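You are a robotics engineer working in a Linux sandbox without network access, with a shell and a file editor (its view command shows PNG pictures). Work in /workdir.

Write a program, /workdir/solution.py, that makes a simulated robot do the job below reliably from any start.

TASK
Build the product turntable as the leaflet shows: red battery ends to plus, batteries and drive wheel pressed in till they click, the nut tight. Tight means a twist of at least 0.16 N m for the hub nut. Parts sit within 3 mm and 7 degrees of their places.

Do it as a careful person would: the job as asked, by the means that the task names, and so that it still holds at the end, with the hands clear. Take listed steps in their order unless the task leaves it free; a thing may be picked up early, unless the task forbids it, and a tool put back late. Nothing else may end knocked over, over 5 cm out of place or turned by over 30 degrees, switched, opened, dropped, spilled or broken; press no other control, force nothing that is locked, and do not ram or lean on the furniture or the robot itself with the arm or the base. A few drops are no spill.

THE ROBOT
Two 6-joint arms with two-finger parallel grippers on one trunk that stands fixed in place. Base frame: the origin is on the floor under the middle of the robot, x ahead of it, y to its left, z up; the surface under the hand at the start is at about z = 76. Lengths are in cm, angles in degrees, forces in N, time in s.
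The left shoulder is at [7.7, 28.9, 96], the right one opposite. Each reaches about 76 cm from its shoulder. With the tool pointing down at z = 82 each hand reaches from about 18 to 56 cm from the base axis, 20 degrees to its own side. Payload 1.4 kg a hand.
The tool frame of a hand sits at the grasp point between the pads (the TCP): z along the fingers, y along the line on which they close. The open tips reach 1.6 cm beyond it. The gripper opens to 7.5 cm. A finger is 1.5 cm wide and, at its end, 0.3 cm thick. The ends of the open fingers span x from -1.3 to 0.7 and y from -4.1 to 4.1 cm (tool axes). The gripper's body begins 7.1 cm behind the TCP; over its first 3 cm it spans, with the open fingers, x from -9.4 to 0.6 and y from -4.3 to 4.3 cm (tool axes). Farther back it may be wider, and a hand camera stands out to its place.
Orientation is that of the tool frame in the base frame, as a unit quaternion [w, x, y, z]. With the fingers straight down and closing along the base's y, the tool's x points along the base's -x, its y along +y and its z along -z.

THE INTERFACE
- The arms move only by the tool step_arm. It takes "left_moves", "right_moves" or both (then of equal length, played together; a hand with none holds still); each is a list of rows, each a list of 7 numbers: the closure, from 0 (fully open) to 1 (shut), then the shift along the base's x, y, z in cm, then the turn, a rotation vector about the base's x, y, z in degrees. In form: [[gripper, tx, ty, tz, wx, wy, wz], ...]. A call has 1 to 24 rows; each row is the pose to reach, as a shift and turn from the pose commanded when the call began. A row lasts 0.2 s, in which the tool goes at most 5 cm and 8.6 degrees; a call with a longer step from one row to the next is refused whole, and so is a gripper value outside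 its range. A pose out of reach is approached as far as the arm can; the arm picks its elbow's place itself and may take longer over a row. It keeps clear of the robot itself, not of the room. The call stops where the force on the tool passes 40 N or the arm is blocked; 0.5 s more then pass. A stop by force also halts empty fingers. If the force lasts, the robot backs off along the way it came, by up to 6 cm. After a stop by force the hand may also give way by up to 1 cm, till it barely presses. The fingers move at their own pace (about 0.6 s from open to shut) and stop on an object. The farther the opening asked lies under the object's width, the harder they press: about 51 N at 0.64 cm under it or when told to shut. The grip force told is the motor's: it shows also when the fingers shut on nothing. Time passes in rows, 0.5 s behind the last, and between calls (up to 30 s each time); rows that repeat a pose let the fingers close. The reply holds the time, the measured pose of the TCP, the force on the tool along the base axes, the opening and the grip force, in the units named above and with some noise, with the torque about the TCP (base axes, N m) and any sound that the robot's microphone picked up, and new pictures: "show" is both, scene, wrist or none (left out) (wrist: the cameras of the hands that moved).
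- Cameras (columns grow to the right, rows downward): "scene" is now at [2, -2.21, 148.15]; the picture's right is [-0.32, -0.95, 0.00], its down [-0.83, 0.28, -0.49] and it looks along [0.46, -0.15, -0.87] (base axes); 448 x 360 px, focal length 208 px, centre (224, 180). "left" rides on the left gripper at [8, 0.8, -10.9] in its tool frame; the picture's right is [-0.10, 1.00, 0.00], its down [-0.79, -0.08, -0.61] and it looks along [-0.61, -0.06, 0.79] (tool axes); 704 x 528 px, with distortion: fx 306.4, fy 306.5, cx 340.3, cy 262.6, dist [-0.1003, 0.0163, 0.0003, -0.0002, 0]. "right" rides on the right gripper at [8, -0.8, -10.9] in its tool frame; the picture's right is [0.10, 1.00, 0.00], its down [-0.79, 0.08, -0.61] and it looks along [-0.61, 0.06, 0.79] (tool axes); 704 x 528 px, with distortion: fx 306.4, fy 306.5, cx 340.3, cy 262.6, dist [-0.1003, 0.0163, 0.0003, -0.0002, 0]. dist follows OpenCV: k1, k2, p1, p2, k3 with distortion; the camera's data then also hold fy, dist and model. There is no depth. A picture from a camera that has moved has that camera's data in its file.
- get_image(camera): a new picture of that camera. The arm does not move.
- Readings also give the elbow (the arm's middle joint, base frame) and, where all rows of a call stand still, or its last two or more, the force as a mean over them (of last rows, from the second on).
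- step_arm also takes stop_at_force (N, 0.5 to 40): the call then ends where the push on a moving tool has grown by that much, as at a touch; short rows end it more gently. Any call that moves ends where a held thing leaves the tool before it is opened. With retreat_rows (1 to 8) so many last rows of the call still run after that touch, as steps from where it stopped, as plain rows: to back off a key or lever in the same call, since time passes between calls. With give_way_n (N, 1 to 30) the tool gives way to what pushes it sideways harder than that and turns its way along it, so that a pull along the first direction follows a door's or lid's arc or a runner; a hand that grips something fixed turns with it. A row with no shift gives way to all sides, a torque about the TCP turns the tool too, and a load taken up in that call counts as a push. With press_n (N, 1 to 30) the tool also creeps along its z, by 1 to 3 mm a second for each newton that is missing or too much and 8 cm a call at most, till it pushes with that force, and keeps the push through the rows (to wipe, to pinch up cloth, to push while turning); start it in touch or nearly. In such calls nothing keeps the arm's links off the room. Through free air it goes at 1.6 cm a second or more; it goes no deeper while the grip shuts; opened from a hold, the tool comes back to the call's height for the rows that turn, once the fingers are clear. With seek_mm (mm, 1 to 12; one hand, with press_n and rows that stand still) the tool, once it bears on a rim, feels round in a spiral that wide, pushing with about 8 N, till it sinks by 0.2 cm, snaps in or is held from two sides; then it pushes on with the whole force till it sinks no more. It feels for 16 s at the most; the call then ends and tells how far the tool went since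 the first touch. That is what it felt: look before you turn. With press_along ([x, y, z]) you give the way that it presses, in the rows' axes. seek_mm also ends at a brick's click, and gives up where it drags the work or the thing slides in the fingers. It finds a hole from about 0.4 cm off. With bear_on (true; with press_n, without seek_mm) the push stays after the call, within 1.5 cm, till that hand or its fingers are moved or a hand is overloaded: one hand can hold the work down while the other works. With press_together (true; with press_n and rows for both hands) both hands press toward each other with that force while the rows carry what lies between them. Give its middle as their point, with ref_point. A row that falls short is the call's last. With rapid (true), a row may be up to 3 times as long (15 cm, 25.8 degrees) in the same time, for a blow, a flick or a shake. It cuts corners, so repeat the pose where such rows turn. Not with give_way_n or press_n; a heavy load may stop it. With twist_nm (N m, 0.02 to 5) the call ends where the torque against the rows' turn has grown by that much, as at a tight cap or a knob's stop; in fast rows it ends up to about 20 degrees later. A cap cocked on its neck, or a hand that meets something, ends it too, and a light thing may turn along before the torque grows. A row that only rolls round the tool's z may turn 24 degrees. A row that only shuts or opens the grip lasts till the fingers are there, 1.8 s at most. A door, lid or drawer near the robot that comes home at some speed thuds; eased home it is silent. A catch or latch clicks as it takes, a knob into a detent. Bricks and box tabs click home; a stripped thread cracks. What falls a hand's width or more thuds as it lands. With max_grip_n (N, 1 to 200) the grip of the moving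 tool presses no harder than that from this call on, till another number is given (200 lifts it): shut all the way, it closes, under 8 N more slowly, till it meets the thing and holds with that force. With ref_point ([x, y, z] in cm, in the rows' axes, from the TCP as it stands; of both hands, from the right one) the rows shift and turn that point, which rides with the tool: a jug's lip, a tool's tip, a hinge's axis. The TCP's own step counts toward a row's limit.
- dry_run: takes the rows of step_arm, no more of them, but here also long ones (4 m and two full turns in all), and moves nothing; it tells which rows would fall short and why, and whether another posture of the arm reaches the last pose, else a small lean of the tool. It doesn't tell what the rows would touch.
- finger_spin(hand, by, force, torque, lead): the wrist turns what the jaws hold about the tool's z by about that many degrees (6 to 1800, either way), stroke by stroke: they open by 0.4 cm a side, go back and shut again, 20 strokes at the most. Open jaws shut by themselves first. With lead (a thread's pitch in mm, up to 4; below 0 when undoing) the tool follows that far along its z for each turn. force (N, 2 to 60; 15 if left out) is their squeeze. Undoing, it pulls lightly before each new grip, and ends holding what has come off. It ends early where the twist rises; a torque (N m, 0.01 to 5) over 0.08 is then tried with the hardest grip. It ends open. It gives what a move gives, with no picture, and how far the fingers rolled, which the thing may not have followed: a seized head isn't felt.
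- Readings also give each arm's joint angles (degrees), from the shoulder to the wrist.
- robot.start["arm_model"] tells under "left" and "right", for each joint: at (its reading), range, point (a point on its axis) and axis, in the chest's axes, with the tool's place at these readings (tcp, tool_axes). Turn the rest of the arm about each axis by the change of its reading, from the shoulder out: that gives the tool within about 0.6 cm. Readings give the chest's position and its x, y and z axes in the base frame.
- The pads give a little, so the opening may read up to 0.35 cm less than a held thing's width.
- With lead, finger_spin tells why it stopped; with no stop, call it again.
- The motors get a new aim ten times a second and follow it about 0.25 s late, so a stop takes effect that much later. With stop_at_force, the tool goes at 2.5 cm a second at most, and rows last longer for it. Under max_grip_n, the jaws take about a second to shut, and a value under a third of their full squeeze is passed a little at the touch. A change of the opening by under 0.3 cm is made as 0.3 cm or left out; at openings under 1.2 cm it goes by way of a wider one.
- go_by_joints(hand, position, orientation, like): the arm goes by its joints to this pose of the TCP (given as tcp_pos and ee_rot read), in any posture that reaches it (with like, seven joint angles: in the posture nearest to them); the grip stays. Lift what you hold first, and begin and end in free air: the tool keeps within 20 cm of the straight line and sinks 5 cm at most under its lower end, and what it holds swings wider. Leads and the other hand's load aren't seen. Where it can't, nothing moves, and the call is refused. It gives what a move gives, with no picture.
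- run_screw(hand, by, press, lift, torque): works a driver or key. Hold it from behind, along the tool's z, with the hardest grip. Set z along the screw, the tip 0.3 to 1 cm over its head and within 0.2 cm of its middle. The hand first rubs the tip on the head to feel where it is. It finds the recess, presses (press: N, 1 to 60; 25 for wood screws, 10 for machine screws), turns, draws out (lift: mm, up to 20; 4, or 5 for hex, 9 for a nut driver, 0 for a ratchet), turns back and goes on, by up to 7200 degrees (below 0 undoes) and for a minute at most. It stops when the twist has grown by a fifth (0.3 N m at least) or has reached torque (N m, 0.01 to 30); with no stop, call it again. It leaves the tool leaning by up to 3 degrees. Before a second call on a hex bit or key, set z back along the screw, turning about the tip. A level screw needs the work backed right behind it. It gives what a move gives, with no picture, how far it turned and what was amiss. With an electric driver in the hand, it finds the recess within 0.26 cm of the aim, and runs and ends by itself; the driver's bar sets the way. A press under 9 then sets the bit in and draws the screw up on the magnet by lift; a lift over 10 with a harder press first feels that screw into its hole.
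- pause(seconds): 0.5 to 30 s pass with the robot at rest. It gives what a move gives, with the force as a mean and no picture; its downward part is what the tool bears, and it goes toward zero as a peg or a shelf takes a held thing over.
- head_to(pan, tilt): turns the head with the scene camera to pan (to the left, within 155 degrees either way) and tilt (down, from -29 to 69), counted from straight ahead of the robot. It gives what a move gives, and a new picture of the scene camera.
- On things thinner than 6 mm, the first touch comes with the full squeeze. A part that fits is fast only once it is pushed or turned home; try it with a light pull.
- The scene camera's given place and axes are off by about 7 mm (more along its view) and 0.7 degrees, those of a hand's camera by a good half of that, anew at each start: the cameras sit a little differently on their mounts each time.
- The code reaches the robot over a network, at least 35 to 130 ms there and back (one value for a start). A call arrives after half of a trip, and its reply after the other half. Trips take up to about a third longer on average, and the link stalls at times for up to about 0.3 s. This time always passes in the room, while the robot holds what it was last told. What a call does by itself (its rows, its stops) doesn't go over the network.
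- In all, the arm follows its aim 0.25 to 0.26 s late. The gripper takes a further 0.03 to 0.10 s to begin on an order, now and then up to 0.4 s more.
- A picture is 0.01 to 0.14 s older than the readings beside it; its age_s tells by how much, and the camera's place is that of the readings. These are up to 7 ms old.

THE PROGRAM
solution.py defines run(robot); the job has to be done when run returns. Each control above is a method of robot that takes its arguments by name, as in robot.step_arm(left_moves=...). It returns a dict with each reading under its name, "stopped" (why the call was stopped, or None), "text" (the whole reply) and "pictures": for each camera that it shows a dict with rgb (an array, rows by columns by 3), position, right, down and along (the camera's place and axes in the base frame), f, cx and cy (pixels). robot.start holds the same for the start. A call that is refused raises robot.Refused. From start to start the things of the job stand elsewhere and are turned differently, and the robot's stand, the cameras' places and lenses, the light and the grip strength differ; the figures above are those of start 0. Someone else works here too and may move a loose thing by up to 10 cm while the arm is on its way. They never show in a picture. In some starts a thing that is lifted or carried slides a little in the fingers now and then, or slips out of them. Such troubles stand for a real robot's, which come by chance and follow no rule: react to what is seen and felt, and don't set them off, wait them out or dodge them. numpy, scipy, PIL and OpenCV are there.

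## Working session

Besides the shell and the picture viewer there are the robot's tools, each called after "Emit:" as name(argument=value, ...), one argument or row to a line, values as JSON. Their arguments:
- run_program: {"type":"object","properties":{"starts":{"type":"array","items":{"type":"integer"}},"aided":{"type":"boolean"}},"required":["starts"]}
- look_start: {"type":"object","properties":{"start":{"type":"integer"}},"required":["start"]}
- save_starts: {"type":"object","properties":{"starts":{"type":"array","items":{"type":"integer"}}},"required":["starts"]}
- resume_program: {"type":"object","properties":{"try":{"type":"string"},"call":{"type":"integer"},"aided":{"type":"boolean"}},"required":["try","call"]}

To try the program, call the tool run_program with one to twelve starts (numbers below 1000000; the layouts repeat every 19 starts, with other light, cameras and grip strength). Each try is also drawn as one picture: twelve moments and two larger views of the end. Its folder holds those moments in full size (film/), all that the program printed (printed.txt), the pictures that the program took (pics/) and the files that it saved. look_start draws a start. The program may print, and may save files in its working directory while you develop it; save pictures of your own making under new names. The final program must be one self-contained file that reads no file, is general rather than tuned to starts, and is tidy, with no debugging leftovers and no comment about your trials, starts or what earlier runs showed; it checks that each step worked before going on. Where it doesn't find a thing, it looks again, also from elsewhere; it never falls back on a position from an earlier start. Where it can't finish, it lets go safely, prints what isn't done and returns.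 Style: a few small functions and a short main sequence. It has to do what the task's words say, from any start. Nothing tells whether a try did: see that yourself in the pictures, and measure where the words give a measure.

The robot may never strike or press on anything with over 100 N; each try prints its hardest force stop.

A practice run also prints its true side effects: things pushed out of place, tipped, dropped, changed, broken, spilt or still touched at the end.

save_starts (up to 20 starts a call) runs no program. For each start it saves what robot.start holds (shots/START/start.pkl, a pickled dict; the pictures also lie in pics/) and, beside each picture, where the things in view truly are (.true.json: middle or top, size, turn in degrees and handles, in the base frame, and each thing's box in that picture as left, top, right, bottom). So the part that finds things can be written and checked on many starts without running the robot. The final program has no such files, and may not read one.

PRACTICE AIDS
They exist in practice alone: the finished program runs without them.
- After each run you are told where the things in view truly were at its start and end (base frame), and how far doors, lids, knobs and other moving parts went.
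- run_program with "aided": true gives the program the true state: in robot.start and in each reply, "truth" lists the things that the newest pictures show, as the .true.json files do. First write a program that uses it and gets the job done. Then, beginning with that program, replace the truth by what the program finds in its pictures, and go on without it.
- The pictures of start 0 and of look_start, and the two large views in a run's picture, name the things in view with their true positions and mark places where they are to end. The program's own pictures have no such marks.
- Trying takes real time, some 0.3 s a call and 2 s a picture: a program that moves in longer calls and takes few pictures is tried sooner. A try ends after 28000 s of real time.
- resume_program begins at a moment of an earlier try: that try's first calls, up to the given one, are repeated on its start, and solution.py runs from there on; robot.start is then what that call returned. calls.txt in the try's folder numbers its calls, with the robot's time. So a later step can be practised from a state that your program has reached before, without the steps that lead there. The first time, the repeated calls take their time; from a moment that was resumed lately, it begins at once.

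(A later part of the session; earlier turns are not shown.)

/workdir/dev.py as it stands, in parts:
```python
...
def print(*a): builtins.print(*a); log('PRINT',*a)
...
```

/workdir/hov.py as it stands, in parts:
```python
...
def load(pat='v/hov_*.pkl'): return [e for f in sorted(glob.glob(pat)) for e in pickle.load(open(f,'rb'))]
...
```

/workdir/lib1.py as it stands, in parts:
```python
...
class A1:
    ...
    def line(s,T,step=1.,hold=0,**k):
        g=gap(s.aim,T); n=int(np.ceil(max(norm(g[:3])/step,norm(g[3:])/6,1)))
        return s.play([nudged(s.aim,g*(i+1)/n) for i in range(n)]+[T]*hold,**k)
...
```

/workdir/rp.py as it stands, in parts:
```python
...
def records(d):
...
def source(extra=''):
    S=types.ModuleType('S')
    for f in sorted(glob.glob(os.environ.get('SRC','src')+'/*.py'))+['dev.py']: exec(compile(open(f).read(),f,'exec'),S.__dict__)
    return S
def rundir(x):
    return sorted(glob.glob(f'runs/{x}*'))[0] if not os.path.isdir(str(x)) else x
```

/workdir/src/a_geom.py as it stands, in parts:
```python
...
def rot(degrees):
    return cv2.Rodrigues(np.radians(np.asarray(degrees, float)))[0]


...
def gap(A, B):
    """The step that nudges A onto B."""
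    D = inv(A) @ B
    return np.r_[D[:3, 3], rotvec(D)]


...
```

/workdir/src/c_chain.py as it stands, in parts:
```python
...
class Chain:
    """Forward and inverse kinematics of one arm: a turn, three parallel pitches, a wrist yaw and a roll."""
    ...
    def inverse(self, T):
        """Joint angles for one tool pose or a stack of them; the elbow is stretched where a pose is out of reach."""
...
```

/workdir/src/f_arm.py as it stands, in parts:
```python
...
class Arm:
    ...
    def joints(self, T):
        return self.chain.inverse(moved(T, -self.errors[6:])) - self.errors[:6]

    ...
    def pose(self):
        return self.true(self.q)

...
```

```bash
cd /workdir; cat > t40.py <<'E'
"""t40.py RUN side a b : commanded vs measured joints and positions (readings)"""
from dv import *
S=source(); d=rundir(sys.argv[1]); side=sys.argv[2]; a,b=map(int,sys.argv[3:5]); rec=records(d)
ch=S.Chain(rec[0][2],side)
def rd(o):
    w,*xyz=o[side+'_ee_rot']; return S.pose(o[side+'_tcp_pos'],S.Rotation.from_quat([*xyz,w]).as_matrix())
C=rd(rec[0][2])
for i,(k,ar,o) in enumerate(rec[:b+1]):
    m=ar.get(side+'_moves') if k=='step_arm' else None
    if m and 'refused' not in o:
        r=np.array(m[-1]); C=S.pose(C[:3,3]+r[1:4],S.rot(r[4:])@C[:3,:3])
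        if o.get('stopped') or 'out of reach' in o['text']: C=rd(o)
        if i>=a:
            T=rd(o); print(i,len(m),'pos',T[:3,3],'cmd-pos',(C-T)[:3,3],'q',ch.inverse(T).round(1),'cmd-q',(ch.inverse(C)-ch.inverse(T)).round(2),'F',o[side+'_ft_force'])
    elif i>=a and k=='get_image': print(i,'image')
E
python3 t40.py 032_start50 left 272 293 | cut -c1-220;  python3 t40.py 032_start56 right 33 38 | cut -c1-220; python3 t40.py 032_start41 right 322 326 | cut -c1-220; cat src/c_chain.py
```

```text
272 10 pos [39.69 12.66 82.75] cmd-pos [-0.3   0.13 -2.06] q [21.6 42.6 82.8 59.5 85.9 34.8] cmd-q [-0.8   2.94  0.62 -1.86 -2.06 -1.28] F [1.0, -0.5, 1.1]
273 image
274 3 pos [39.64 12.36 81.04] cmd-pos [ 0.03 -0.01 -1.83] q [21.6 45.  83.  57.6 84.8 34.7] cmd-q [-0.77  2.82  0.01 -1.98 -2.02 -1.12] F [-0.9, -0.2, 1.1]
275 1 pos [39.58 12.4  81.08] cmd-pos [-0.18  0.05 -1.75] q [21.6 45.  82.9 57.8 84.7 34.7] cmd-q [-0.71  2.8  -0.   -1.39 -1.94 -1.04] F [-1.4, 0.8, 0.3]
276 1 pos [39.58 12.4  81.08] cmd-pos [-0.23 -0.01 -1.75] q [21.6 45.  82.9 57.8 84.7 34.8] cmd-q [-0.54  2.81 -0.03 -1.35 -1.83 -1.15] F [-2.5, 1.4, 0.9]
277 1 pos [39.59 12.4  81.08] cmd-pos [-0.26 -0.01 -1.75] q [21.6 45.  82.9 57.8 84.7 34.8] cmd-q [-0.5   2.79  0.01 -1.32 -1.76 -1.14] F [-1.6, 0.5, 0.6]
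278 1 pos [39.46 12.3  81.02] cmd-pos [-0.14  0.09 -1.69] q [21.8 45.1 82.9 57.9 84.7 34.6] cmd-q [-0.72  2.7  -0.03 -1.35 -1.77 -0.94] F [-5.6, 1.9, 0.3]
279 1 pos [39.51 12.44 80.99] cmd-pos [-0.08  0.11 -1.66] q [21.5 45.3 82.8 58.  84.6 34.5] cmd-q [-0.76  2.56  0.09 -1.52 -1.67 -0.85] F [1.6, -0.7, -0.3]
280 1 pos [39.55 12.43 80.96] cmd-pos [-0.04  0.05 -1.71] q [21.5 45.3 82.8 57.9 84.6 34.5] cmd-q [-0.48  2.54  0.08 -1.72 -1.18 -0.88] F [-1.1, 0.8, -0.3]
281 1 pos [39.47 12.34 80.96] cmd-pos [-0.01  0.14 -1.7 ] q [21.8 45.3 82.8 58.  84.8 34.5] cmd-q [-0.66  2.5   0.15 -1.73 -1.27 -0.91] F [-2.1, 0.2, 0.1]
282 image
283 1 pos [39.34 12.32 80.63] cmd-pos [-0.3   0.03 -1.77] q [21.7 45.4 83.6 57.1 84.4 34.6] cmd-q [-0.57  2.37  0.75 -2.02 -1.77 -0.75] F [1.2, -1.0, 0.0]
284 1 pos [39.31 12.39 80.63] cmd-pos [-0.02  0.02 -1.55] q [21.7 45.3 83.7 57.1 84.5 34.5] cmd-q [-0.44  2.41 -0.08 -1.47 -1.13 -0.73] F [-1.6, 1.3, 0.2]
285 1 pos [39.31 12.35 80.64] cmd-pos [-0.09  0.01 -1.54] q [21.7 45.3 83.6 57.1 84.5 34.6] cmd-q [-0.37  2.39 -0.04 -1.38 -1.12 -0.78] F [-0.4, -0.5, 0.2]
286 1 pos [39.31 12.35 80.64] cmd-pos [-0.1   0.02 -1.54] q [21.7 45.3 83.6 57.1 84.5 34.6] cmd-q [-0.37  2.39 -0.04 -1.35 -1.1  -0.78] F [-1.1, 0.4, 0.4]
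287 1 pos [39.31 12.35 80.64] cmd-pos [-0.11  0.02 -1.53] q [21.7 45.3 83.6 57.1 84.5 34.6] cmd-q [-0.36  2.39 -0.04 -1.32 -1.08 -0.78] F [-1.1, 0.3, 0.7]
288 1 pos [39.33 12.34 80.62] cmd-pos [-0.15  0.03 -1.51] q [21.8 45.3 83.7 57.  84.6 34.5] cmd-q [-0.38  2.41 -0.09 -1.17 -1.12 -0.71] F [0.5, -0.3, 0.6]
289 1 pos [39.29 12.35 80.65] cmd-pos [-0.21 -0.01 -1.49] q [21.7 45.2 83.7 57.  84.4 34.4] cmd-q [-0.36  2.47 -0.16 -0.99 -1.27 -0.64] F [-0.2, -0.1, -0.1]
290 3 pos [38.97 12.45 79.49] cmd-pos [-0.42  0.02 -2.04] q [21.8 45.5 86.1 54.2 84.5 34.6] cmd-q [-0.16  3.26 -0.1  -1.35 -1.01 -0.71] F [-0.5, 1.6, 1.2]
291 1 pos [38.87 12.45 79.44] cmd-pos [-0.07 -0.1  -1.6 ] q [21.9 45.8 85.8 54.6 84.6 34.6] cmd-q [-0.24  2.97 -0.86 -0.87 -1.09 -0.65] F [-5.6, 2.4, 1.0]
292 1 pos [38.89 12.44 79.45] cmd-pos [-0.08 -0.14 -1.6 ] q [21.8 45.8 85.8 54.5 84.5 34.5] cmd-q [-0.25  2.98 -0.85 -0.87 -1.28 -0.61] F [-3.6, 1.6, 0.1]
293 1 pos [38.89 12.44 79.45] cmd-pos [-0.08 -0.09 -1.61] q [21.8 45.8 85.8 54.5 84.5 34.5] cmd-q [-0.22  2.98 -0.85 -0.84 -1.03 -0.61] F [-3.3, 2.0, 0.1]
33 24 pos [37.8   5.23 91.37] cmd-pos [-0.18  0.44 -0.67] q [ 51.6  52.5  43.1  78.7  89.3 -47.8] cmd-q [ 0.52  1.72 -1.62  0.57  0.   -0.3 ] F [-5.4, -7.6, -3.0]
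34 6 pos [32.44 11.63 82.49] cmd-pos [-0.13 -0.08 -1.09] q [ 61.2  66.4  37.2  74.9  89.  -49.9] cmd-q [ 0.04  1.89 -1.15  0.4  -0.16 -0.2 ] F [0.1, 1.0, 1.9]
35 image
36 3 pos [32.98 12.15 80.73] cmd-pos [-0.07 -0.06 -0.61] q [ 61.4  70.4  33.6  74.4  90.8 -49.2] cmd-q [ 0.15  1.29 -1.08  0.45  0.35  0.16] F [-3.1, -7.3, -0.6]
37 2 pos [32.61 11.52 79.91] cmd-pos [0.14 0.35 1.09] q [ 61.4  70.3  35.6  74.1  90.6 -49.3] cmd-q [-0.05 -0.34 -1.95  1.36 -0.37 -0.33] F [-0.5, -1.4, -0.8]
38 2 pos [33.15 12.25 81.71] cmd-pos [-0.17  0.02  0.06] q [ 61.3  70.2  31.7  76.   90.6 -49.5] cmd-q [ 0.11 -0.39  0.61 -0.15 -0.27 -0.26] F [-1.2, -2.0, -0.6]
322 9 pos [41.75 -7.62 82.49] cmd-pos [ 0.03 -0.12 -0.54] q [ 37.2  49.9  69.5  64.7  91.3 -50.7] cmd-q [ 0.06  0.44  0.6  -0.95  0.63  0.37] F [-1.1, 0.4, 2.7]
323 image
324 3 pos [42.35 -7.18 80.53] cmd-pos [-0.02 -0.19 -0.43] q [ 36.7  52.   69.8  61.1  90.  -50.9] cmd-q [-0.2   0.02  0.98 -1.14  0.07  0.61] F [2.8, 2.6, 0.7]
325 3 pos [42.1  -7.28 80.42] cmd-pos [0.3  0.02 1.13] q [ 37.   51.8  70.7  60.8  90.4 -50.9] cmd-q [-0.04 -1.72  0.33 -0.11  0.62  0.96] F [5.1, 3.3, -1.5]
326 1 pos [42.12 -7.37 80.38] cmd-pos [0.22 0.14 1.2 ] q [ 36.8  51.9  70.6  60.9  90.4 -50.7] cmd-q [-0.11 -1.89  0.39 -0.08 -0.06  0.89] F [1.9, 0.4, -0.3]


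# ---------------------------------------------------------------- the arms

JOINTS = [0, 1, 3, 4, 5, 6]


class Chain:
    """Forward and inverse kinematics of one arm: a turn, three parallel pitches, a wrist yaw and a roll."""

    def __init__(self, start, side):
        model, chest = start["arm_model"][side], np.array(start["chest position"])
        self.rest, self.limits = np.array(model["at"])[JOINTS], np.array(model["range"])[JOINTS]
        self.points, self.axes = np.array(model["point"])[JOINTS] + chest, unit(np.array(model["axis"])[JOINTS])
        self.tool = pose(model["tcp"] + chest, Rotation.from_matrix(np.array(model["tool_axes"]).T).as_matrix())
        self.foot = self.points[0]
        wrist = self.points[5] + self.axes[5] * ((self.points[4] - self.points[5]) @ self.axes[5])
        self.wrist_in_tool = apply(inv(self.tool), wrist)
        self.axes_in_tool = self.axes @ self.tool[:3, :3]
        out = np.cross(self.axes[1], Z)
        self.bearing = np.arctan2(out[1], out[0])
        self.links = np.diff([0] + [p[2] + 1j * ((p - self.foot) @ out) for p in (*self.points[1:4], wrist)])
        self.yaw_axis = self.axes[4, 2] + 1j * (self.axes[4] @ out)
        self.limits[2, 0] = max(self.limits[2, 0], self.rest[2] - np.degrees(np.angle(self.links[2] / self.links[1])) + 14)
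        self.hand = np.sign(self.axes[4] @ np.cross(self.axes[1], self.axes[5]))

    def forward(self, q):
        T = np.eye(4)
        for point, axis, turn in zip(self.points, self.axes, q - self.rest):
            R = rot(axis * turn)
            T = T @ pose(point - R @ point, R)
        return T @ self.tool

    def inverse(self, T):
        """Joint angles for one tool pose or a stack of them; the elbow is stretched where a pose is out of reach."""
        R = T[..., :3, :3]
        wrist = R @ self.wrist_in_tool + T[..., :3, 3] - self.foot * [1, 1, 0]
        out, roll_axis, carried = unit(wrist * [1, 1, 0]), R @ self.axes_in_tool[5], R @ self.axes_in_tool[4]
        across = np.cross(Z, out)
        yaw_axis = self.hand * unit(np.cross(across, roll_axis))
        pitch = np.angle((yaw_axis[..., 2] + 1j * dot(yaw_axis, out)) / self.yaw_axis)
        shoulder, upper, fore, hand = self.links
        span = wrist[..., 2] + 1j * dot(wrist, out) - hand * np.exp(1j * pitch) - shoulder
        cosine = (abs(span) ** 2 - abs(upper) ** 2 - abs(fore) ** 2) / (2 * abs(upper * fore))
        elbow = np.arccos(np.clip(cosine, -1, 1)) - np.angle(fore / upper)
        lift = np.angle(span / (upper + fore * np.exp(1j * elbow)))
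        turn = np.angle((out[..., 0] + 1j * out[..., 1]) * np.exp(-1j * self.bearing)) * self.axes[0, 2]
        yaw = -self.hand * (np.arcsin(dot(roll_axis, across)) - np.arcsin(self.axes[5] @ self.axes[1]))
        roll = np.arctan2(dot(np.cross(yaw_axis, carried), roll_axis), dot(yaw_axis, carried))
        return (self.rest + np.degrees(np.stack([turn, lift, elbow, pitch - lift - elbow, yaw, roll], -1)) + 180) % 360 - 180

    def room(self, q):
        """How many degrees these joint angles stay off the limits."""
        return np.minimum(q - self.limits[:, 0], self.limits[:, 1] - q).min(-1)
```

```bash
cd /workdir; cat > mkj.py <<'E'
"""joint data of recorded runs -> v/joints.pkl"""
from dv import *
S=source(); out={}
for d in sorted(glob.glob('runs/03[2-9]_*')):
  rec=records(d)
  for side in('left','right'):
    ch=S.Chain(rec[0][2],side)
    def rd(o):
        w,*xyz=o[side+'_ee_rot']; return S.pose(o[side+'_tcp_pos'],S.Rotation.from_quat([*xyz,w]).as_matrix())
    C=rd(rec[0][2]); q=ch.inverse(C); rows=[]
    for i,(k,ar,o) in enumerate(rec):
        m=ar.get(side+'_moves') if k=='step_arm' else None
        if m and 'refused' not in o:
            Cs=np.array([C]+[S.pose(C[:3,3]+r[1:4],S.rot(np.array(r[4:]))@C[:3,:3]) for r in m]); C=Cs[-1]; bad=bool(o.get('stopped') or 'out of reach' in o['text'])
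            if bad: C=rd(o)
            T=rd(o); rows.append(dict(i=i,cmd=ch.inverse(Cs),q0=q,q=ch.inverse(T),T=T,F=np.array(o[side+'_ft_force']),bad=bad,grip=m[-1][0],t=o['time_s'])); q=rows[-1]['q']
        elif side+'_tcp_pos' in o: q=ch.inverse(rd(o))
    out[d[5:],side]=rows
pickle.dump(out,open('v/joints.pkl','wb'))
E
python3 mkj.py; cat > pj.py <<'E'
import pickle,numpy as np,cv2,sys
D=pickle.load(open('v/joints.pkl','rb'))
keys=[k for k in D if len(D[k])>150][:8]
W,H=270,170; im=np.full((H*len(keys),W*6,3),255,np.uint8)
for r,k in enumerate(keys):
    rows=[x for x in D[k] if not x['bad'] and (x['F'][2]<3.5)]
    for j in range(6):
        o=np.array([W*j+W//2,H*r+H//2]); cv2.line(im,(o[0]-W//2+5,o[1]),(o[0]+W//2-5,o[1]),(180,180,180)); cv2.line(im,(o[0],o[1]-H//2+5),(o[0],o[1]+H//2-5),(180,180,180))
        for y in(-2,2): cv2.line(im,(o[0]-W//2+5,o[1]+y*20),(o[0]+W//2-5,o[1]+y*20),(225,225,225))
        for x in rows:
            dq=(x['q']-x['q0'])[j]; L=(x['cmd'][-1]-x['q'])[j]
            cv2.circle(im,(int(o[0]+np.arcsinh(dq/0.2)*20),int(o[1]-L*20)),1,(0,0,200) if len(x['cmd'])>4 else (200,0,0),-1)
    cv2.putText(im,str(k),(2,H*r+12),0,.4,(0,0,0))
cv2.imwrite('v/a.png',im)
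E
python3 pj.py
```

```text
(no output)
```

View /workdir/v/a.png

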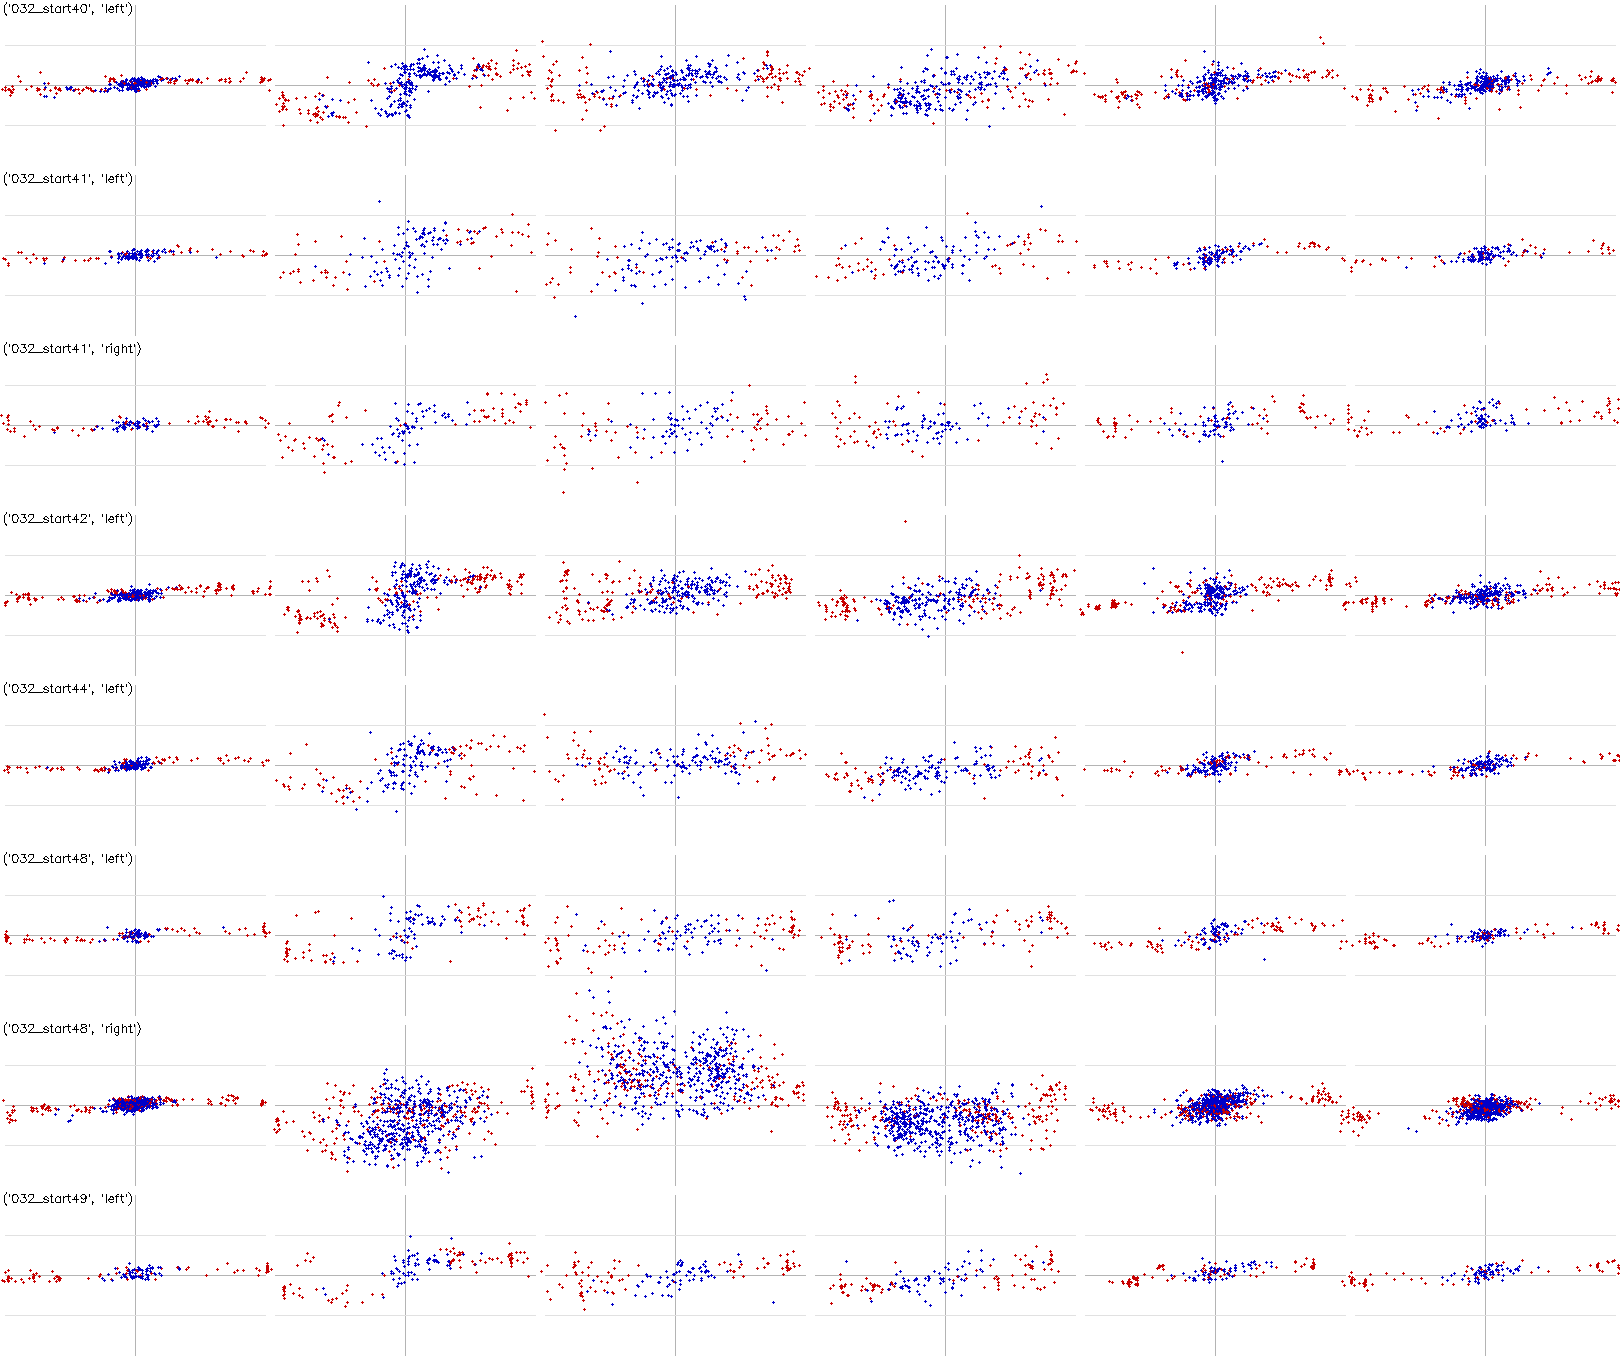

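```bash
cd /workdir; cat > pj2.py <<'E'
import pickle,numpy as np,sys
np.set_printoptions(suppress=True,precision=2,linewidth=200)
D=pickle.load(open('v/joints.pkl','rb'))
k=(sys.argv[1],sys.argv[2]); a,b=int(sys.argv[3]),int(sys.argv[4])
for x in D[k]:
    if a<=x['i']<=b: print(x['i'],len(x['cmd'])-1,'q',x['q'][1:4].round(0),'dcmd',(x['cmd'][-1]-x['cmd'][0])[1:4],'dq',(x['q']-x['q0'])[1:4],'lead',(x['cmd'][-1]-x['q'])[1:4],'F',x['F'][2])
E
python3 pj2.py 032_start44 left 150 206 | sed 's/  */ /g'; python3 pj2.py 032_start41 right 30 66 | sed 's/  */ /g'
```

```text
150 1 q [64. 45. 65.] dcmd [-0.72 1.02 -0.26] dq [-0.65 2.41 -0.82] lead [-1.15 -0.93 0.13] F -1.3
151 1 q [65. 42. 67.] dcmd [ 1.48 -1.59 0.87] dq [ 0.45 -3.09 1.52] lead [-0.12 0.58 -0.52] F 0.3
152 1 q [65. 44. 66.] dcmd [-1.18 1.54 -1.16] dq [-0.12 2.08 -1.34] lead [-1.17 0.04 -0.35] F -1.6
153 1 q [65. 42. 66.] dcmd [-0.09 -1.15 0.95] dq [-0.01 -1.22 0.85] lead [-1.25 0.11 -0.26] F 0.5
154 1 q [65. 43. 66.] dcmd [-0.02 1.04 -0.8 ] dq [-0.23 0.91 -0.56] lead [-1.04 0.24 -0.5 ] F -0.8
156 3 q [65. 44. 65.] dcmd [ 1.34 0.97 -1.07] dq [ 0.19 1.04 -1.27] lead [ 0.11 0.17 -0.31] F 0.5
157 1 q [65. 45. 64.] dcmd [ 0.4 0.15 -0.4 ] dq [ 0.01 0.32 -0.29] lead [ 0.5 -0. -0.42] F 1.1
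158 1 q [65. 45. 64.] dcmd [ 0.16 0.51 -0.91] dq [-0.15 0.33 -0.56] lead [ 0.8 0.17 -0.76] F 2.1
159 1 q [65. 46. 63.] dcmd [ 0.17 0.65 -0.63] dq [-0.04 1.27 -1.01] lead [ 1.02 -0.45 -0.39] F 1.2
160 1 q [65. 46. 63.] dcmd [ 0.19 -0.5 -0.44] dq [ 0.35 -0.1 -0.25] lead [ 0.85 -0.86 -0.58] F 1.2
161 1 q [65. 46. 63.] dcmd [ 0.2 1.03 -0.79] dq [ 0.14 -0.07 -0.06] lead [ 0.91 0.25 -1.32] F 2.5
162 1 q [65. 47. 62.] dcmd [ 0.21 0.85 -0.6 ] dq [-0.25 0.53 -0.51] lead [ 1.37 0.56 -1.41] F 5.2
163 3 q [65. 47. 62.] dcmd [-1.91 -0.55 1.12] dq [-0.16 0.01 0.11] lead [-0.37 -0. -0.4 ] F 0.7
164 2 q [65. 47. 62.] dcmd [0. 0. 0.] dq [-0.03 0.1 -0.08] lead [-0.34 -0.11 -0.32] F -0.1
165 8 q [62. 43. 68.] dcmd [-3.07 -4.18 6.39] dq [-2.14 -3.73 5.62] lead [-1.27 -0.56 0.44] F -1.9
167 4 q [62. 30. 79.] dcmd [ -0.49 -11.24 10.36] dq [ -0.93 -12.76 11.24] lead [-0.83 0.96 -0.44] F 1.4
168 19 q [31. 98. 41.] dcmd [-29.49 67.19 -38.3 ] dq [-30.87 67.63 -38.27] lead [ 0.56 0.52 -0.47] F 1.4
170 23 q [33. 94. 42.] dcmd [ 2.61 -3.92 1.82] dq [ 2.21 -3.41 1.61] lead [ 0.95 0.02 -0.26] F 1.9
172 23 q [43. 84. 57.] dcmd [10.53 -9.73 15.05] dq [ 10.57 -10.09 15.27] lead [ 0.91 0.37 -0.49] F 2.7
174 4 q [45. 86. 54.] dcmd [ 1.55 2.56 -4.11] dq [ 2. 1.97 -3.7 ] lead [ 0.46 0.96 -0.9 ] F 2.8
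176 2 q [45. 87. 53.] dcmd [-1.77 0.56 -0.63] dq [-0.2 0.92 -1.03] lead [-1.11 0.61 -0.5 ] F -0.4
177 5 q [46. 89. 50.] dcmd [ 2.76 1.45 -2.61] dq [ 1.02 1.59 -2.52] lead [ 0.63 0.48 -0.59] F 1.7
178 2 q [46. 89. 50.] dcmd [0. 0. 0.] dq [ 0.02 -0.04 0.05] lead [ 0.61 0.51 -0.64] F 4.0
179 9 q [42. 86. 57.] dcmd [-5.91 -3.54 7.75] dq [-3.87 -2.7 6.56] lead [-1.42 -0.33 0.55] F -2.1
181 15 q [61. 34. 76.] dcmd [ 21.07 -51.95 18.58] dq [ 18.97 -51.95 18.77] lead [ 0.68 -0.32 0.36] F -1.0
183 4 q [64. 42. 68.] dcmd [ 1.23 8.54 -8.98] dq [ 2.62 7.5 -7.59] lead [-0.71 0.72 -1.03] F 0.4
184 3 q [64. 44. 66.] dcmd [ 1.56 1.08 -1.62] dq [ 0.17 2.16 -2.25] lead [ 0.68 -0.36 -0.4 ] F -1.0
185 2 q [64. 42. 66.] dcmd [ 0.03 -1.42 1.03] dq [ 0.14 -1.35 0.47] lead [ 0.57 -0.43 0.16] F 0.1
186 1 q [64. 42. 66.] dcmd [-0.79 0.82 -0.09] dq [ 0.05 -0.19 0.15] lead [-0.26 0.59 -0.08] F 0.2
187 1 q [64. 43. 66.] dcmd [-0.26 0.5 -0.42] dq [-0.15 0.26 -0.23] lead [-0.38 0.82 -0.27] F 0.5
188 1 q [64. 43. 66.] dcmd [ 0.49 -0.02 0.24] dq [ 0.2 0.85 -0.18] lead [-0.09 -0.05 0.15] F -0.1
189 2 q [64. 42. 67.] dcmd [-0.55 -1.12 0.42] dq [-0.09 -1.83 1.22] lead [-0.54 0.66 -0.65] F -0.5
190 1 q [64. 44. 65.] dcmd [-0.03 1.36 -1.17] dq [-0.31 2.5 -1.91] lead [-0.26 -0.48 0.09] F 1.4
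191 1 q [64. 44. 66.] dcmd [ 1.11 -1.49 1.2 ] dq [ 0.21 -0.47 0.43] lead [ 0.63 -1.51 0.87] F -1.1
193 1 q [64. 41. 67.] dcmd [-0.15 -0.27 0.2 ] dq [-0.01 -2.15 1.14] lead [ 0.49 0.38 -0.08] F 0.2
194 1 q [64. 43. 66.] dcmd [-0.06 1.49 -1.04] dq [ 0.12 2.02 -0.96] lead [ 0.31 -0.16 -0.15] F 0.9
195 2 q [64. 42. 67.] dcmd [-0.63 -1.28 0.9 ] dq [-0.02 -1.6 0.9 ] lead [-0.31 0.16 -0.15] F 0.5
196 1 q [64. 43. 66.] dcmd [-0.12 1.32 -0.86] dq [ 0.13 1.23 -0.76] lead [-0.55 0.26 -0.25] F 0.2
197 2 q [64. 42. 66.] dcmd [-0.49 -0.91 0.69] dq [-0.1 -0.7 0.42] lead [-0.95 0.05 0.02] F -1.4
199 1 q [64. 44. 65.] dcmd [ 0. 1.59 -1.5 ] dq [-0.28 2.03 -1.87] lead [-0.66 -0.39 0.39] F -0.5
200 2 q [65. 43. 65.] dcmd [ 1.62 -0.55 0.22] dq [ 0.43 -1.01 0.82] lead [ 0.52 0.08 -0.21] F -0.7
201 1 q [64. 45. 64.] dcmd [-0.18 1.62 -1.56] dq [-0.09 1.38 -1.27] lead [ 0.43 0.33 -0.5 ] F -0.3
202 1 q [65. 45. 64.] dcmd [ 0.53 0.25 -0.65] dq [ 0.33 0.07 -0.47] lead [ 0.63 0.51 -0.69] F 2.7
203 1 q [65. 45. 63.] dcmd [ 0.05 0.71 -0.64] dq [-0.11 0.47 -0.57] lead [ 0.79 0.75 -0.75] F 4.9
204 1 q [64. 47. 62.] dcmd [ 0.31 0.45 -0.63] dq [-0.54 1.18 -0.82] lead [ 1.63 0.01 -0.56] F 2.9
205 1 q [64. 46. 62.] dcmd [ 0.19 -0.28 -0.62] dq [ 0.11 -0.21 0.06] lead [ 1.72 -0.06 -1.23] F 4.0
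206 1 q [64. 47. 62.] dcmd [-0.34 2.1 -1.44] dq [-0.28 0.88 -0.78] lead [ 1.65 1.16 -1.89] F 6.1
34 24 q [57. 38. 73.] dcmd [ 53.29 -62.66 -6.33] dq [ 53.68 -64.51 -4.62] lead [-0.11 1.12 -1.05] F -2.4
35 6 q [65. 40. 64.] dcmd [ 8.95 1.72 -9.03] dq [ 8.61 1.64 -9.19] lead [ 0.23 1.2 -0.89] F 1.2
37 4 q [68. 37. 64.] dcmd [ 3.17 -2.97 -0.95] dq [ 3.21 -2.84 -0.27] lead [ 0.18 1.07 -1.57] F 1.2
38 2 q [68. 40. 62.] dcmd [-1.98 1.48 -0.24] dq [-0.81 2.89 -1.97] lead [-0.99 -0.33 0.16] F -1.4
39 2 q [67. 39. 62.] dcmd [ 0.01 -1.59 1.25] dq [-0.29 -0.29 0.42] lead [-0.69 -1.63 0.99] F -1.1
40 2 q [68. 38. 63.] dcmd [ 1.28 -0.4 0.22] dq [ 0.45 -0.9 0.62] lead [ 0.14 -1.13 0.59] F 0.1
41 2 q [67. 38. 63.] dcmd [-1.2 -0.13 -0.05] dq [-0.38 -0.64 -0.02] lead [-0.67 -0.62 0.56] F -0.1
43 3 q [70. 32. 67.] dcmd [ 4.14 -5.35 3.94] dq [ 2.32 -5.45 4.15] lead [ 1.14 -0.52 0.35] F 0.7
44 1 q [70. 33. 67.] dcmd [ 0.11 0.79 -0.67] dq [ 0.17 0.45 -0.28] lead [ 1.08 -0.18 -0.03] F 0.6
45 4 q [73. 30. 66.] dcmd [ 2.97 -2.29 -1.77] dq [ 3.31 -2.74 -0.83] lead [ 0.75 0.27 -0.97] F 1.7
46 2 q [73. 30. 66.] dcmd [-1.37 1.1 0. ] dq [-0.06 -0.22 -0.06] lead [-0.56 1.59 -0.91] F 0.6
47 1 q [73. 30. 66.] dcmd [-0.24 -0. -0. ] dq [-0.02 0.48 -0.38] lead [-0.77 1.11 -0.53] F -0.9
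48 1 q [73. 30. 66.] dcmd [-0.05 0. 0.06] dq [ 0.14 -0.48 0.28] lead [-0.96 1.59 -0.74] F -1.0
49 2 q [73. 30. 66.] dcmd [0. 0. 0.] dq [ 0.05 -0.06 0.12] lead [-1.01 1.64 -0.87] F 0.6
50 11 q [68. 34. 65.] dcmd [-7.04 4.45 -0.96] dq [-5.67 4.11 -0.5 ] lead [-2.39 1.99 -1.33] F -0.9
52 16 q [22. 98. 43.] dcmd [-45.07 63.39 -21.5 ] dq [-45.82 64.27 -22.26] lead [-1.64 1.12 -0.56] F -0.1
54 6 q [ 27. 108. 28.] dcmd [ 7.54 9.57 -15.77] dq [ 5.46 9.77 -15.41] lead [ 0.45 0.92 -0.92] F 1.8
55 2 q [ 28. 109. 26.] dcmd [ 0.85 0.51 -1.54] dq [ 0.85 0.74 -1.79] lead [ 0.44 0.69 -0.68] F 1.1
56 1 q [ 28. 109. 26.] dcmd [-0.23 -0.79 0.63] dq [-0.09 0.08 -0.11] lead [ 0.3 -0.18 0.06] F 0.1
58 1 q [ 28. 109. 26.] dcmd [ 0.37 -0.49 0.14] dq [ 0.08 -0.12 0.12] lead [ 0.59 -0.56 0.08] F 0.0
59 1 q [ 28. 108. 26.] dcmd [ 0.04 -0.09 -0.08] dq [ 0.21 -0.45 0.03] lead [ 0.42 -0.2 -0.03] F 0.1
60 1 q [ 28. 108. 26.] dcmd [-1.05 0.7 -0.23] dq [-0.14 0.16 -0.16] lead [-0.49 0.33 -0.1 ] F -1.8
61 1 q [ 28. 108. 26.] dcmd [ 0.37 -0.02 0.24] dq [ 0.03 -0.03 0.04] lead [-0.15 0.35 0.1 ] F -0.1
63 2 q [ 28. 109. 25.] dcmd [ 1.05 0.7 -1.41] dq [ 0.2 0.63 -0.86] lead [ 0.7 0.42 -0.45] F 0.9
64 1 q [ 29. 109. 25.] dcmd [ 0.42 0.1 -0.71] dq [ 0.74 -0.04 -0.39] lead [ 0.37 0.56 -0.77] F 1.5
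65 1 q [ 29. 110. 23.] dcmd [ 0.43 0.59 -0.71] dq [ 0.16 0.84 -1.32] lead [ 0.64 0.31 -0.16] F 3.6
66 1 q [ 29. 110. 23.] dcmd [ 0.43 -0.34 -0.45] dq [ 0.04 -0. -0.03] lead [ 1.04 -0.03 -0.58] F 2.5
```

```bash
cd /workdir; cat > t41.py <<'E'
from dv import *
import re
S=source()
for d in sorted(glob.glob('runs/03[02]_*')):
  rec=records(d)
  for side in('left','right'):
    def rd(o):
        w,*xyz=o[side+'_ee_rot']; return S.pose(o[side+'_tcp_pos'],S.Rotation.from_quat([*xyz,w]).as_matrix())
    C=rd(rec[0][2]); ev=None; leads=[]
    def flush():
        if len(leads)>5: print(d[5:],side,ev,'n',len(leads),'median lead',np.median(leads,0))
    for i,(k,ar,o) in enumerate(rec):
        m=ar.get(side+'_moves') if k=='step_arm' else None
        if m and 'refused' not in o:
            at=lambda r:S.pose(C[:3,3]+r[1:4],S.rot(np.array(r[4:]))@C[:3,:3])
            if o.get('stopped') or 'out of reach' in o['text']:
                flush(); leads=[]; n=int(re.search(r'row (\d+)',o['text']).group(1)); T=rd(o)
                ev=(i,(o.get('stopped') or 'reach')[28:60] or re.search(r'short by.*',o['text']).group(0)[:32],'row-meas',S.gap(T,at(m[n-1])).round(1).tolist()); C=T
            else: C=at(m[-1]); leads.append(S.gap(rd(o),C))
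    if ev: flush()
E
python3 t41.py | cut -c1-230; grep -h ">>" runs/032_start50/log.txt | head -3 | cut -c1-600
```

```text
030_start30 left None n 22 median lead [ 0.1   0.    0.44  0.08  0.15 -0.05]
030_start30 left (64, 'short by 0.2 cm and 8.0 degrees)', 'row-meas', [-0.6, 0.2, -0.6, -0.5, -1.0, -9.1]) n 6 median lead [ 0.59 -0.02  0.53  0.22  1.23  0.96]
030_start30 right None n 11 median lead [-0.02  0.01 -0.03 -0.18 -0.52 -0.11]
030_start31 left None n 24 median lead [ 0.02  0.05  0.47  0.02 -0.03  0.03]
030_start31 right None n 14 median lead [ 0.08  0.02  0.17  0.31  0.05 -0.05]
032_start40 left None n 269 median lead [ 0.48  0.04  0.4  -0.1   0.34  0.1 ]
032_start40 left (402, ': the held thing left the tool; ', 'row-meas', [0.8, 0.3, 0.4, -0.1, -0.0, -0.6]) n 157 median lead [ 0.49 -0.04  0.14 -0.    0.36  0.08]
032_start40 left (661, ': the arm was blocked (hand on s', 'row-meas', [14.8, -5.2, -4.6, 5.4, 21.4, -8.4]) n 12 median lead [-0.27  0.05 -0.72 -0.47 -1.63  0.93]
032_start41 right None n 78 median lead [ 0.07  0.04  0.17 -0.02  0.11  0.15]
032_start41 right (158, 'short by 1.7 cm and 0.0 degrees)', 'row-meas', [-1.4, 0.2, 1.8, -0.4, -0.0, -0.3]) n 7 median lead [-0.02  0.   -0.1   0.2   0.15  0.3 ]
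032_start41 right (169, 'short by 1.7 cm and 0.0 degrees)', 'row-meas', [-0.9, -0.3, 1.4, -0.3, -0.1, -0.4]) n 7 median lead [-0.02 -0.01 -0.2   0.11  0.28  0.89]
032_start41 right (180, 'short by 2.6 cm and 0.0 degrees)', 'row-meas', [-1.1, -0.3, 2.0, -0.1, 0.4, 0.1]) n 60 median lead [0.01 0.   0.06 0.7  0.03 0.78]
032_start48 left None n 159 median lead [ 0.18 -0.01  0.48 -0.    0.31 -0.02]
032_start48 left (306, ': the held thing left the tool; ', 'row-meas', [3.6, -0.3, 1.4, 0.5, 4.9, -1.2]) n 24 median lead [ 0.01 -0.27 -0.1   0.08 -0.18 -0.03]
032_start50 left None n 70 median lead [ 0.6  -0.02  0.4   0.07  0.47  0.  ]
032_start50 left (127, 'short by 2.4 cm and 1.0 degrees)', 'row-meas', [-1.2, -0.0, -3.8, -1.5, -1.9, 2.5]) n 111 median lead [0.47 0.13 1.64 0.76 1.76 0.26]
032_start50 left (415, 'short by 0.4 cm and 0.0 degrees)', 'row-meas', [0.5, -0.2, 2.3, 1.6, 1.5, 0.4]) n 89 median lead [ 0.03 -0.11 -0.46 -0.78  0.11 -0.12]
[104] >> step_arm stopped in row 2 (left hand): the force on the tool passed its limit at 40 N (the readings are from after the stop); the commanded pose is now the measured one stopped in row 2 (left hand): the force on the tool passed its limit at 40 N (the readings are from after the stop); the commanded pose is now the measured one
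[105] >> step_arm stopped in row 24 (left hand): the force on the tool passed its limit at 42 N (the readings are from after the stop); the commanded pose is now the measured one stopped in row 24 (left hand): the force on the tool passed its limit at 42 N (the readings are from after the stop); the commanded pose is now the measured one
[127] >> step_arm None left hand out of reach, approached as far as the arm can: row 5 (row 5: the arm can't take that pose from this posture; short by 2.4 cm and 1.0 degrees)
```

```bash
cd /workdir; cat src/a_geom.py | sed -n 1,95p; cat src/g_calibrate.py src/k_nut.py
```

```text
from collections import namedtuple
from contextlib import suppress
from copy import copy

import cv2
import numpy as np
from numpy.linalg import inv, norm
from scipy.optimize import least_squares
from scipy.spatial import cKDTree
from scipy.spatial.transform import Rotation

X, Y, Z = np.eye(3)
TABLE = 76.0  # the height of the table
LEVEL = 76.8  # about the height on which the parts lie


# ---------------------------------------------------------------- geometry

def unit(v):
    v = np.asarray(v, float)
    return v / (norm(v, axis=-1, keepdims=True) + 1e-12)


def dot(a, b):
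    return (a * b).sum(-1)


def rot(degrees):
    return cv2.Rodrigues(np.radians(np.asarray(degrees, float)))[0]


def rotvec(R):
    return np.degrees(Rotation.from_matrix(R[:3, :3]).as_rotvec())


def pose(p=(0, 0, 0), R=np.eye(3)):
    T = np.eye(4)
    T[:3, :3], T[:3, 3] = R, p
    return T


def apply(T, points):
    return np.asarray(points, float) @ T[:3, :3].T + T[:3, 3]


def moved(T, shift):
    T = T.copy()
    T[..., :3, 3] += shift
    return T


def turned(degrees):
    return pose(R=rot(degrees))


def nudged(T, step):
    """T shifted by step[:3] and turned by step[3:] in its own axes."""
    return T @ pose(step[:3], rot(step[3:]))


def gap(A, B):
    """The step that nudges A onto B."""
    D = inv(A) @ B
    return np.r_[D[:3, 3], rotvec(D)]


def angle(a, b):
    return np.degrees(np.arccos(np.clip(dot(unit(a), unit(b)), -1, 1)))


def swing(a, b):
    """The smallest rotation that takes direction a to direction b."""
    axis = np.cross(a, b)
    if norm(axis) < 1e-9:
        axis = np.cross(a, [0.6, 0.64, 0.48])
    return rot(unit(axis) * angle(a, b))


def along(p, axis):
    """A pose at p whose z is the given axis."""
    return pose(p, swing(Z, unit(axis)))


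def heading(degrees):
    return rot(Z * degrees)[:, 0]


def ring(radius, z, step):
    turn = np.linspace(0, 2 * np.pi, max(10, min(160, int(2 * np.pi * radius / step))), endpoint=False)
    return np.c_[radius * np.cos(turn), radius * np.sin(turn), z + 0 * turn]


# ---------------------------------------------------------------- calibration

ERROR_SPREAD = np.array([1, 1, 1, 3, 1.5, 3, 0.15, 0.15, 0.15])
SIGHTING_SPREAD = np.array([0.08, 0.08, 0.08, 0.25, 0.25, 0.25])


def calibrate_camera(arm, views):
    """Find where the camera truly sits from the open fingers in its pictures."""
    outline = finger_edges(OPEN)
    for view in views:
        view.T, view.hidden[:] = arm.mount, 0
    guesses = [pose(T[:3, 3]) for view in views[:3] for T in ranked(view, lambda eye: outline, [np.eye(4)], 1.3)]
    T, quality = best_of(fit_pose(views, lambda eye: outline, T, [0.5] * 3 + [0.02] * 3, (8, 6, 4, 3, 2)) for T in guesses)
    if quality < 0.4:
        raise Trouble(f"the {arm.side} camera doesn't make out its fingers")
    arm.mount = inv(T) @ arm.mount


def calibrate_joints(arms):
    """Find the joints' offsets with which all that the arms have seen shows one level base. Returns that base's pose."""
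    arms = [arm for arm in arms if arm.seen]
    q, T = arms[0].seen[0]
    first = arms[0].true(q) @ T
    first = pose([*first[:2, 3], LEVEL], rot(Z * np.degrees(np.arctan2(first[1, 0], first[0, 0]))))

    def base(x):
        return nudged(first, [*x[:3], 0, 0, x[3]])

    def misfit(x):
        errors = x[4:].reshape(-1, 9)
        misses = [gap(base(x), arm.true(q, e) @ T) for arm, e in zip(arms, errors) for q, T in arm.seen]
        return np.r_[(misses / SIGHTING_SPREAD).ravel(), (errors / ERROR_SPREAD).ravel(), x[2] / 0.15]

    x = least_squares(misfit, np.r_[np.zeros(4), *(arm.errors for arm in arms)], loss="soft_l1", f_scale=2, max_nfev=30).x
    for arm, errors in zip(arms, x[4:].reshape(-1, 9)):
        arm.errors = errors
    return base(x)


def calibrate(arm, views, product, centre):
    """Calibrate an arm, its camera's place and its colours from views of the base."""
    calibrate_camera(arm, views)
    arm.seen, colours = [], {}
    for view in views + views:
        arm.place_view(view)
        if view not in colours:
            T, quality = (search_base(view, product, centre, 18) if product.pose is None
                          else find_base(view, product, [product.pose], 2 if arm.seen else 5))
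            if quality > 0.6:
                arm.seen.append((view.q, inv(arm.true(view.q)) @ T))
                uv = view.project(apply(T, np.vstack([ring(r, 1.5, 0.3) for r in np.arange(1, 7.6, 0.5)])))
                colours[view] = view.sample(uv[view.shows(uv)]).mean(0)
                product.pose = calibrate_joints([arm.other, arm])
    misses = [norm(gap(product.pose, arm.true(q) @ T)[:3]) for q, T in arm.seen]
    log('calibrated', arm.side, arm.errors, np.array(misses))
    if len(misses) < 2 or np.median(misses) > 0.5:
        raise Trouble(f"the {arm.side} camera doesn't see the base well enough")
    gains = 60 / np.median(list(colours.values()), axis=0)
    arm.gains = arm.gains * gains
    for view in views:
        view.smooth *= gains.astype(np.float32)


# ---------------------------------------------------------------- tightening the nut

NUT_LOOSE, NUT_HOME, NUT_PITCH = 8.0, 7.28, 0.125
TURNING_GRIPS = grips(UPRIGHT, 2.95, 0.25, (0, 8, 16, 24, 32))
TURNING_OPENING, TIGHT = 5.5, 0.18


def longest_stroke(bench):
    """The arm and the tool's poses in the nut's axes, 10 degrees apart and clockwise, for the best stroke round the hub."""
    strokes, hub, obstacles = [], bench.product.pose @ pose(Z * NUT_LOOSE), bench.obstacles()
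    obstacles = obstacles[norm(obstacles - hub[:3, 3], axis=1) > 1.8]
    for arm in bench.arms:
        for grip in TURNING_GRIPS:
            circle = np.array([turned(Z * -turn) @ grip.T for turn in range(0, 360, 10)])
            costs = arm.costs(hub @ circle, obstacles, LEVEL, grip.width, TURNING_OPENING, 2)
            for first in range(36):
                run = np.roll(costs, -first)[:19]
                run = run[:np.cumprod(run < 4).sum()]
                if len(run) > 3:
                    strokes.append((len(run) / (1 + run.mean()), arm, np.roll(circle, -first, 0)[:len(run)]))
    if not strokes:
        raise Trouble("no arm can turn the hub nut")
    return max(strokes, key=lambda stroke: stroke[0])[1:]


def twist(arm, hub):
    """The torque that the hand feels about the hub's axis."""
    return (arm.moment + np.cross((arm.pose - hub)[:3, 3] / 100, arm.force)) @ hub[:3, 2]


class Wrench:
    """Turns the nut stroke by stroke, and keeps count of the turns and of the twists felt while the nut ran free."""

    def __init__(self, bench):
        self.bench, self.turns, self.free = bench, 0, {}

    def nut(self):
        return pose(Z * max(NUT_HOME, NUT_LOOSE - self.turns * NUT_PITCH))

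    def stroke(self, arm, hub, poses):
        """Turn the gripped nut through one stroke. Returns True as soon as it has twisted back twice running."""
        stride, firm = 3 if self.turns < 4.5 else 1, 0
        for first in range(1, len(poses), stride):
            steps, free = poses[first:first + stride], self.free.setdefault((arm.side, (first - 1) // 3), [])
            arm.glide(moved(hub, -Z * (0.45 if self.turns < 1.5 else 0.1)) @ steps, pace=2)
            self.turns += len(steps) / 36
            log('tw', round(self.turns, 2), round(twist(arm, hub), 2), len(free) and round(np.median(free), 2), arm.force)
            if free and twist(arm, hub) > np.median(free) + TIGHT:
                firm += 1
            else:
                firm = 0
                free.append(twist(arm, hub))
            if firm == 2:
                return True
        return False

    def turn_till_tight(self):
        bench, product, tight = self.bench, self.bench.product, False
        arm, poses = longest_stroke(bench)
        log('stroke', arm.side, len(poses), round(angle(poses[0][:3, 2], -Z)))
        arm.other.park()
        arm.travel(product.pose @ pose(Z * (NUT_LOOSE + 3.5)) @ poses[0], TURNING_OPENING)
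        while not tight:
            if self.turns > 9:
                raise Trouble("the hub nut doesn't get tight")
            if not bench.see_base(arm.look()):
                raise Trouble("the base isn't where it was")
            hub = product.pose @ self.nut()
            arm.straight(hub @ poses[0])
            arm.settle(hub @ poses[0], 0.15)
            arm.set_opening(0, max_grip_n=38)
            if not 2.4 < arm.width < 3.2:
                raise Trouble("the hub nut isn't between the fingers")
            tight = self.stroke(arm, hub, poses)
            log('turns %.2f' % self.turns, arm.width, tr('hub nut', 'turntable base'))
            arm.relax()
            arm.set_opening(TURNING_OPENING)
            arm.glide([backed(arm.pose, 3)] if tight else moved(hub, Z) @ poses[::-1], pace=3, learn=0.3)
        return arm
```

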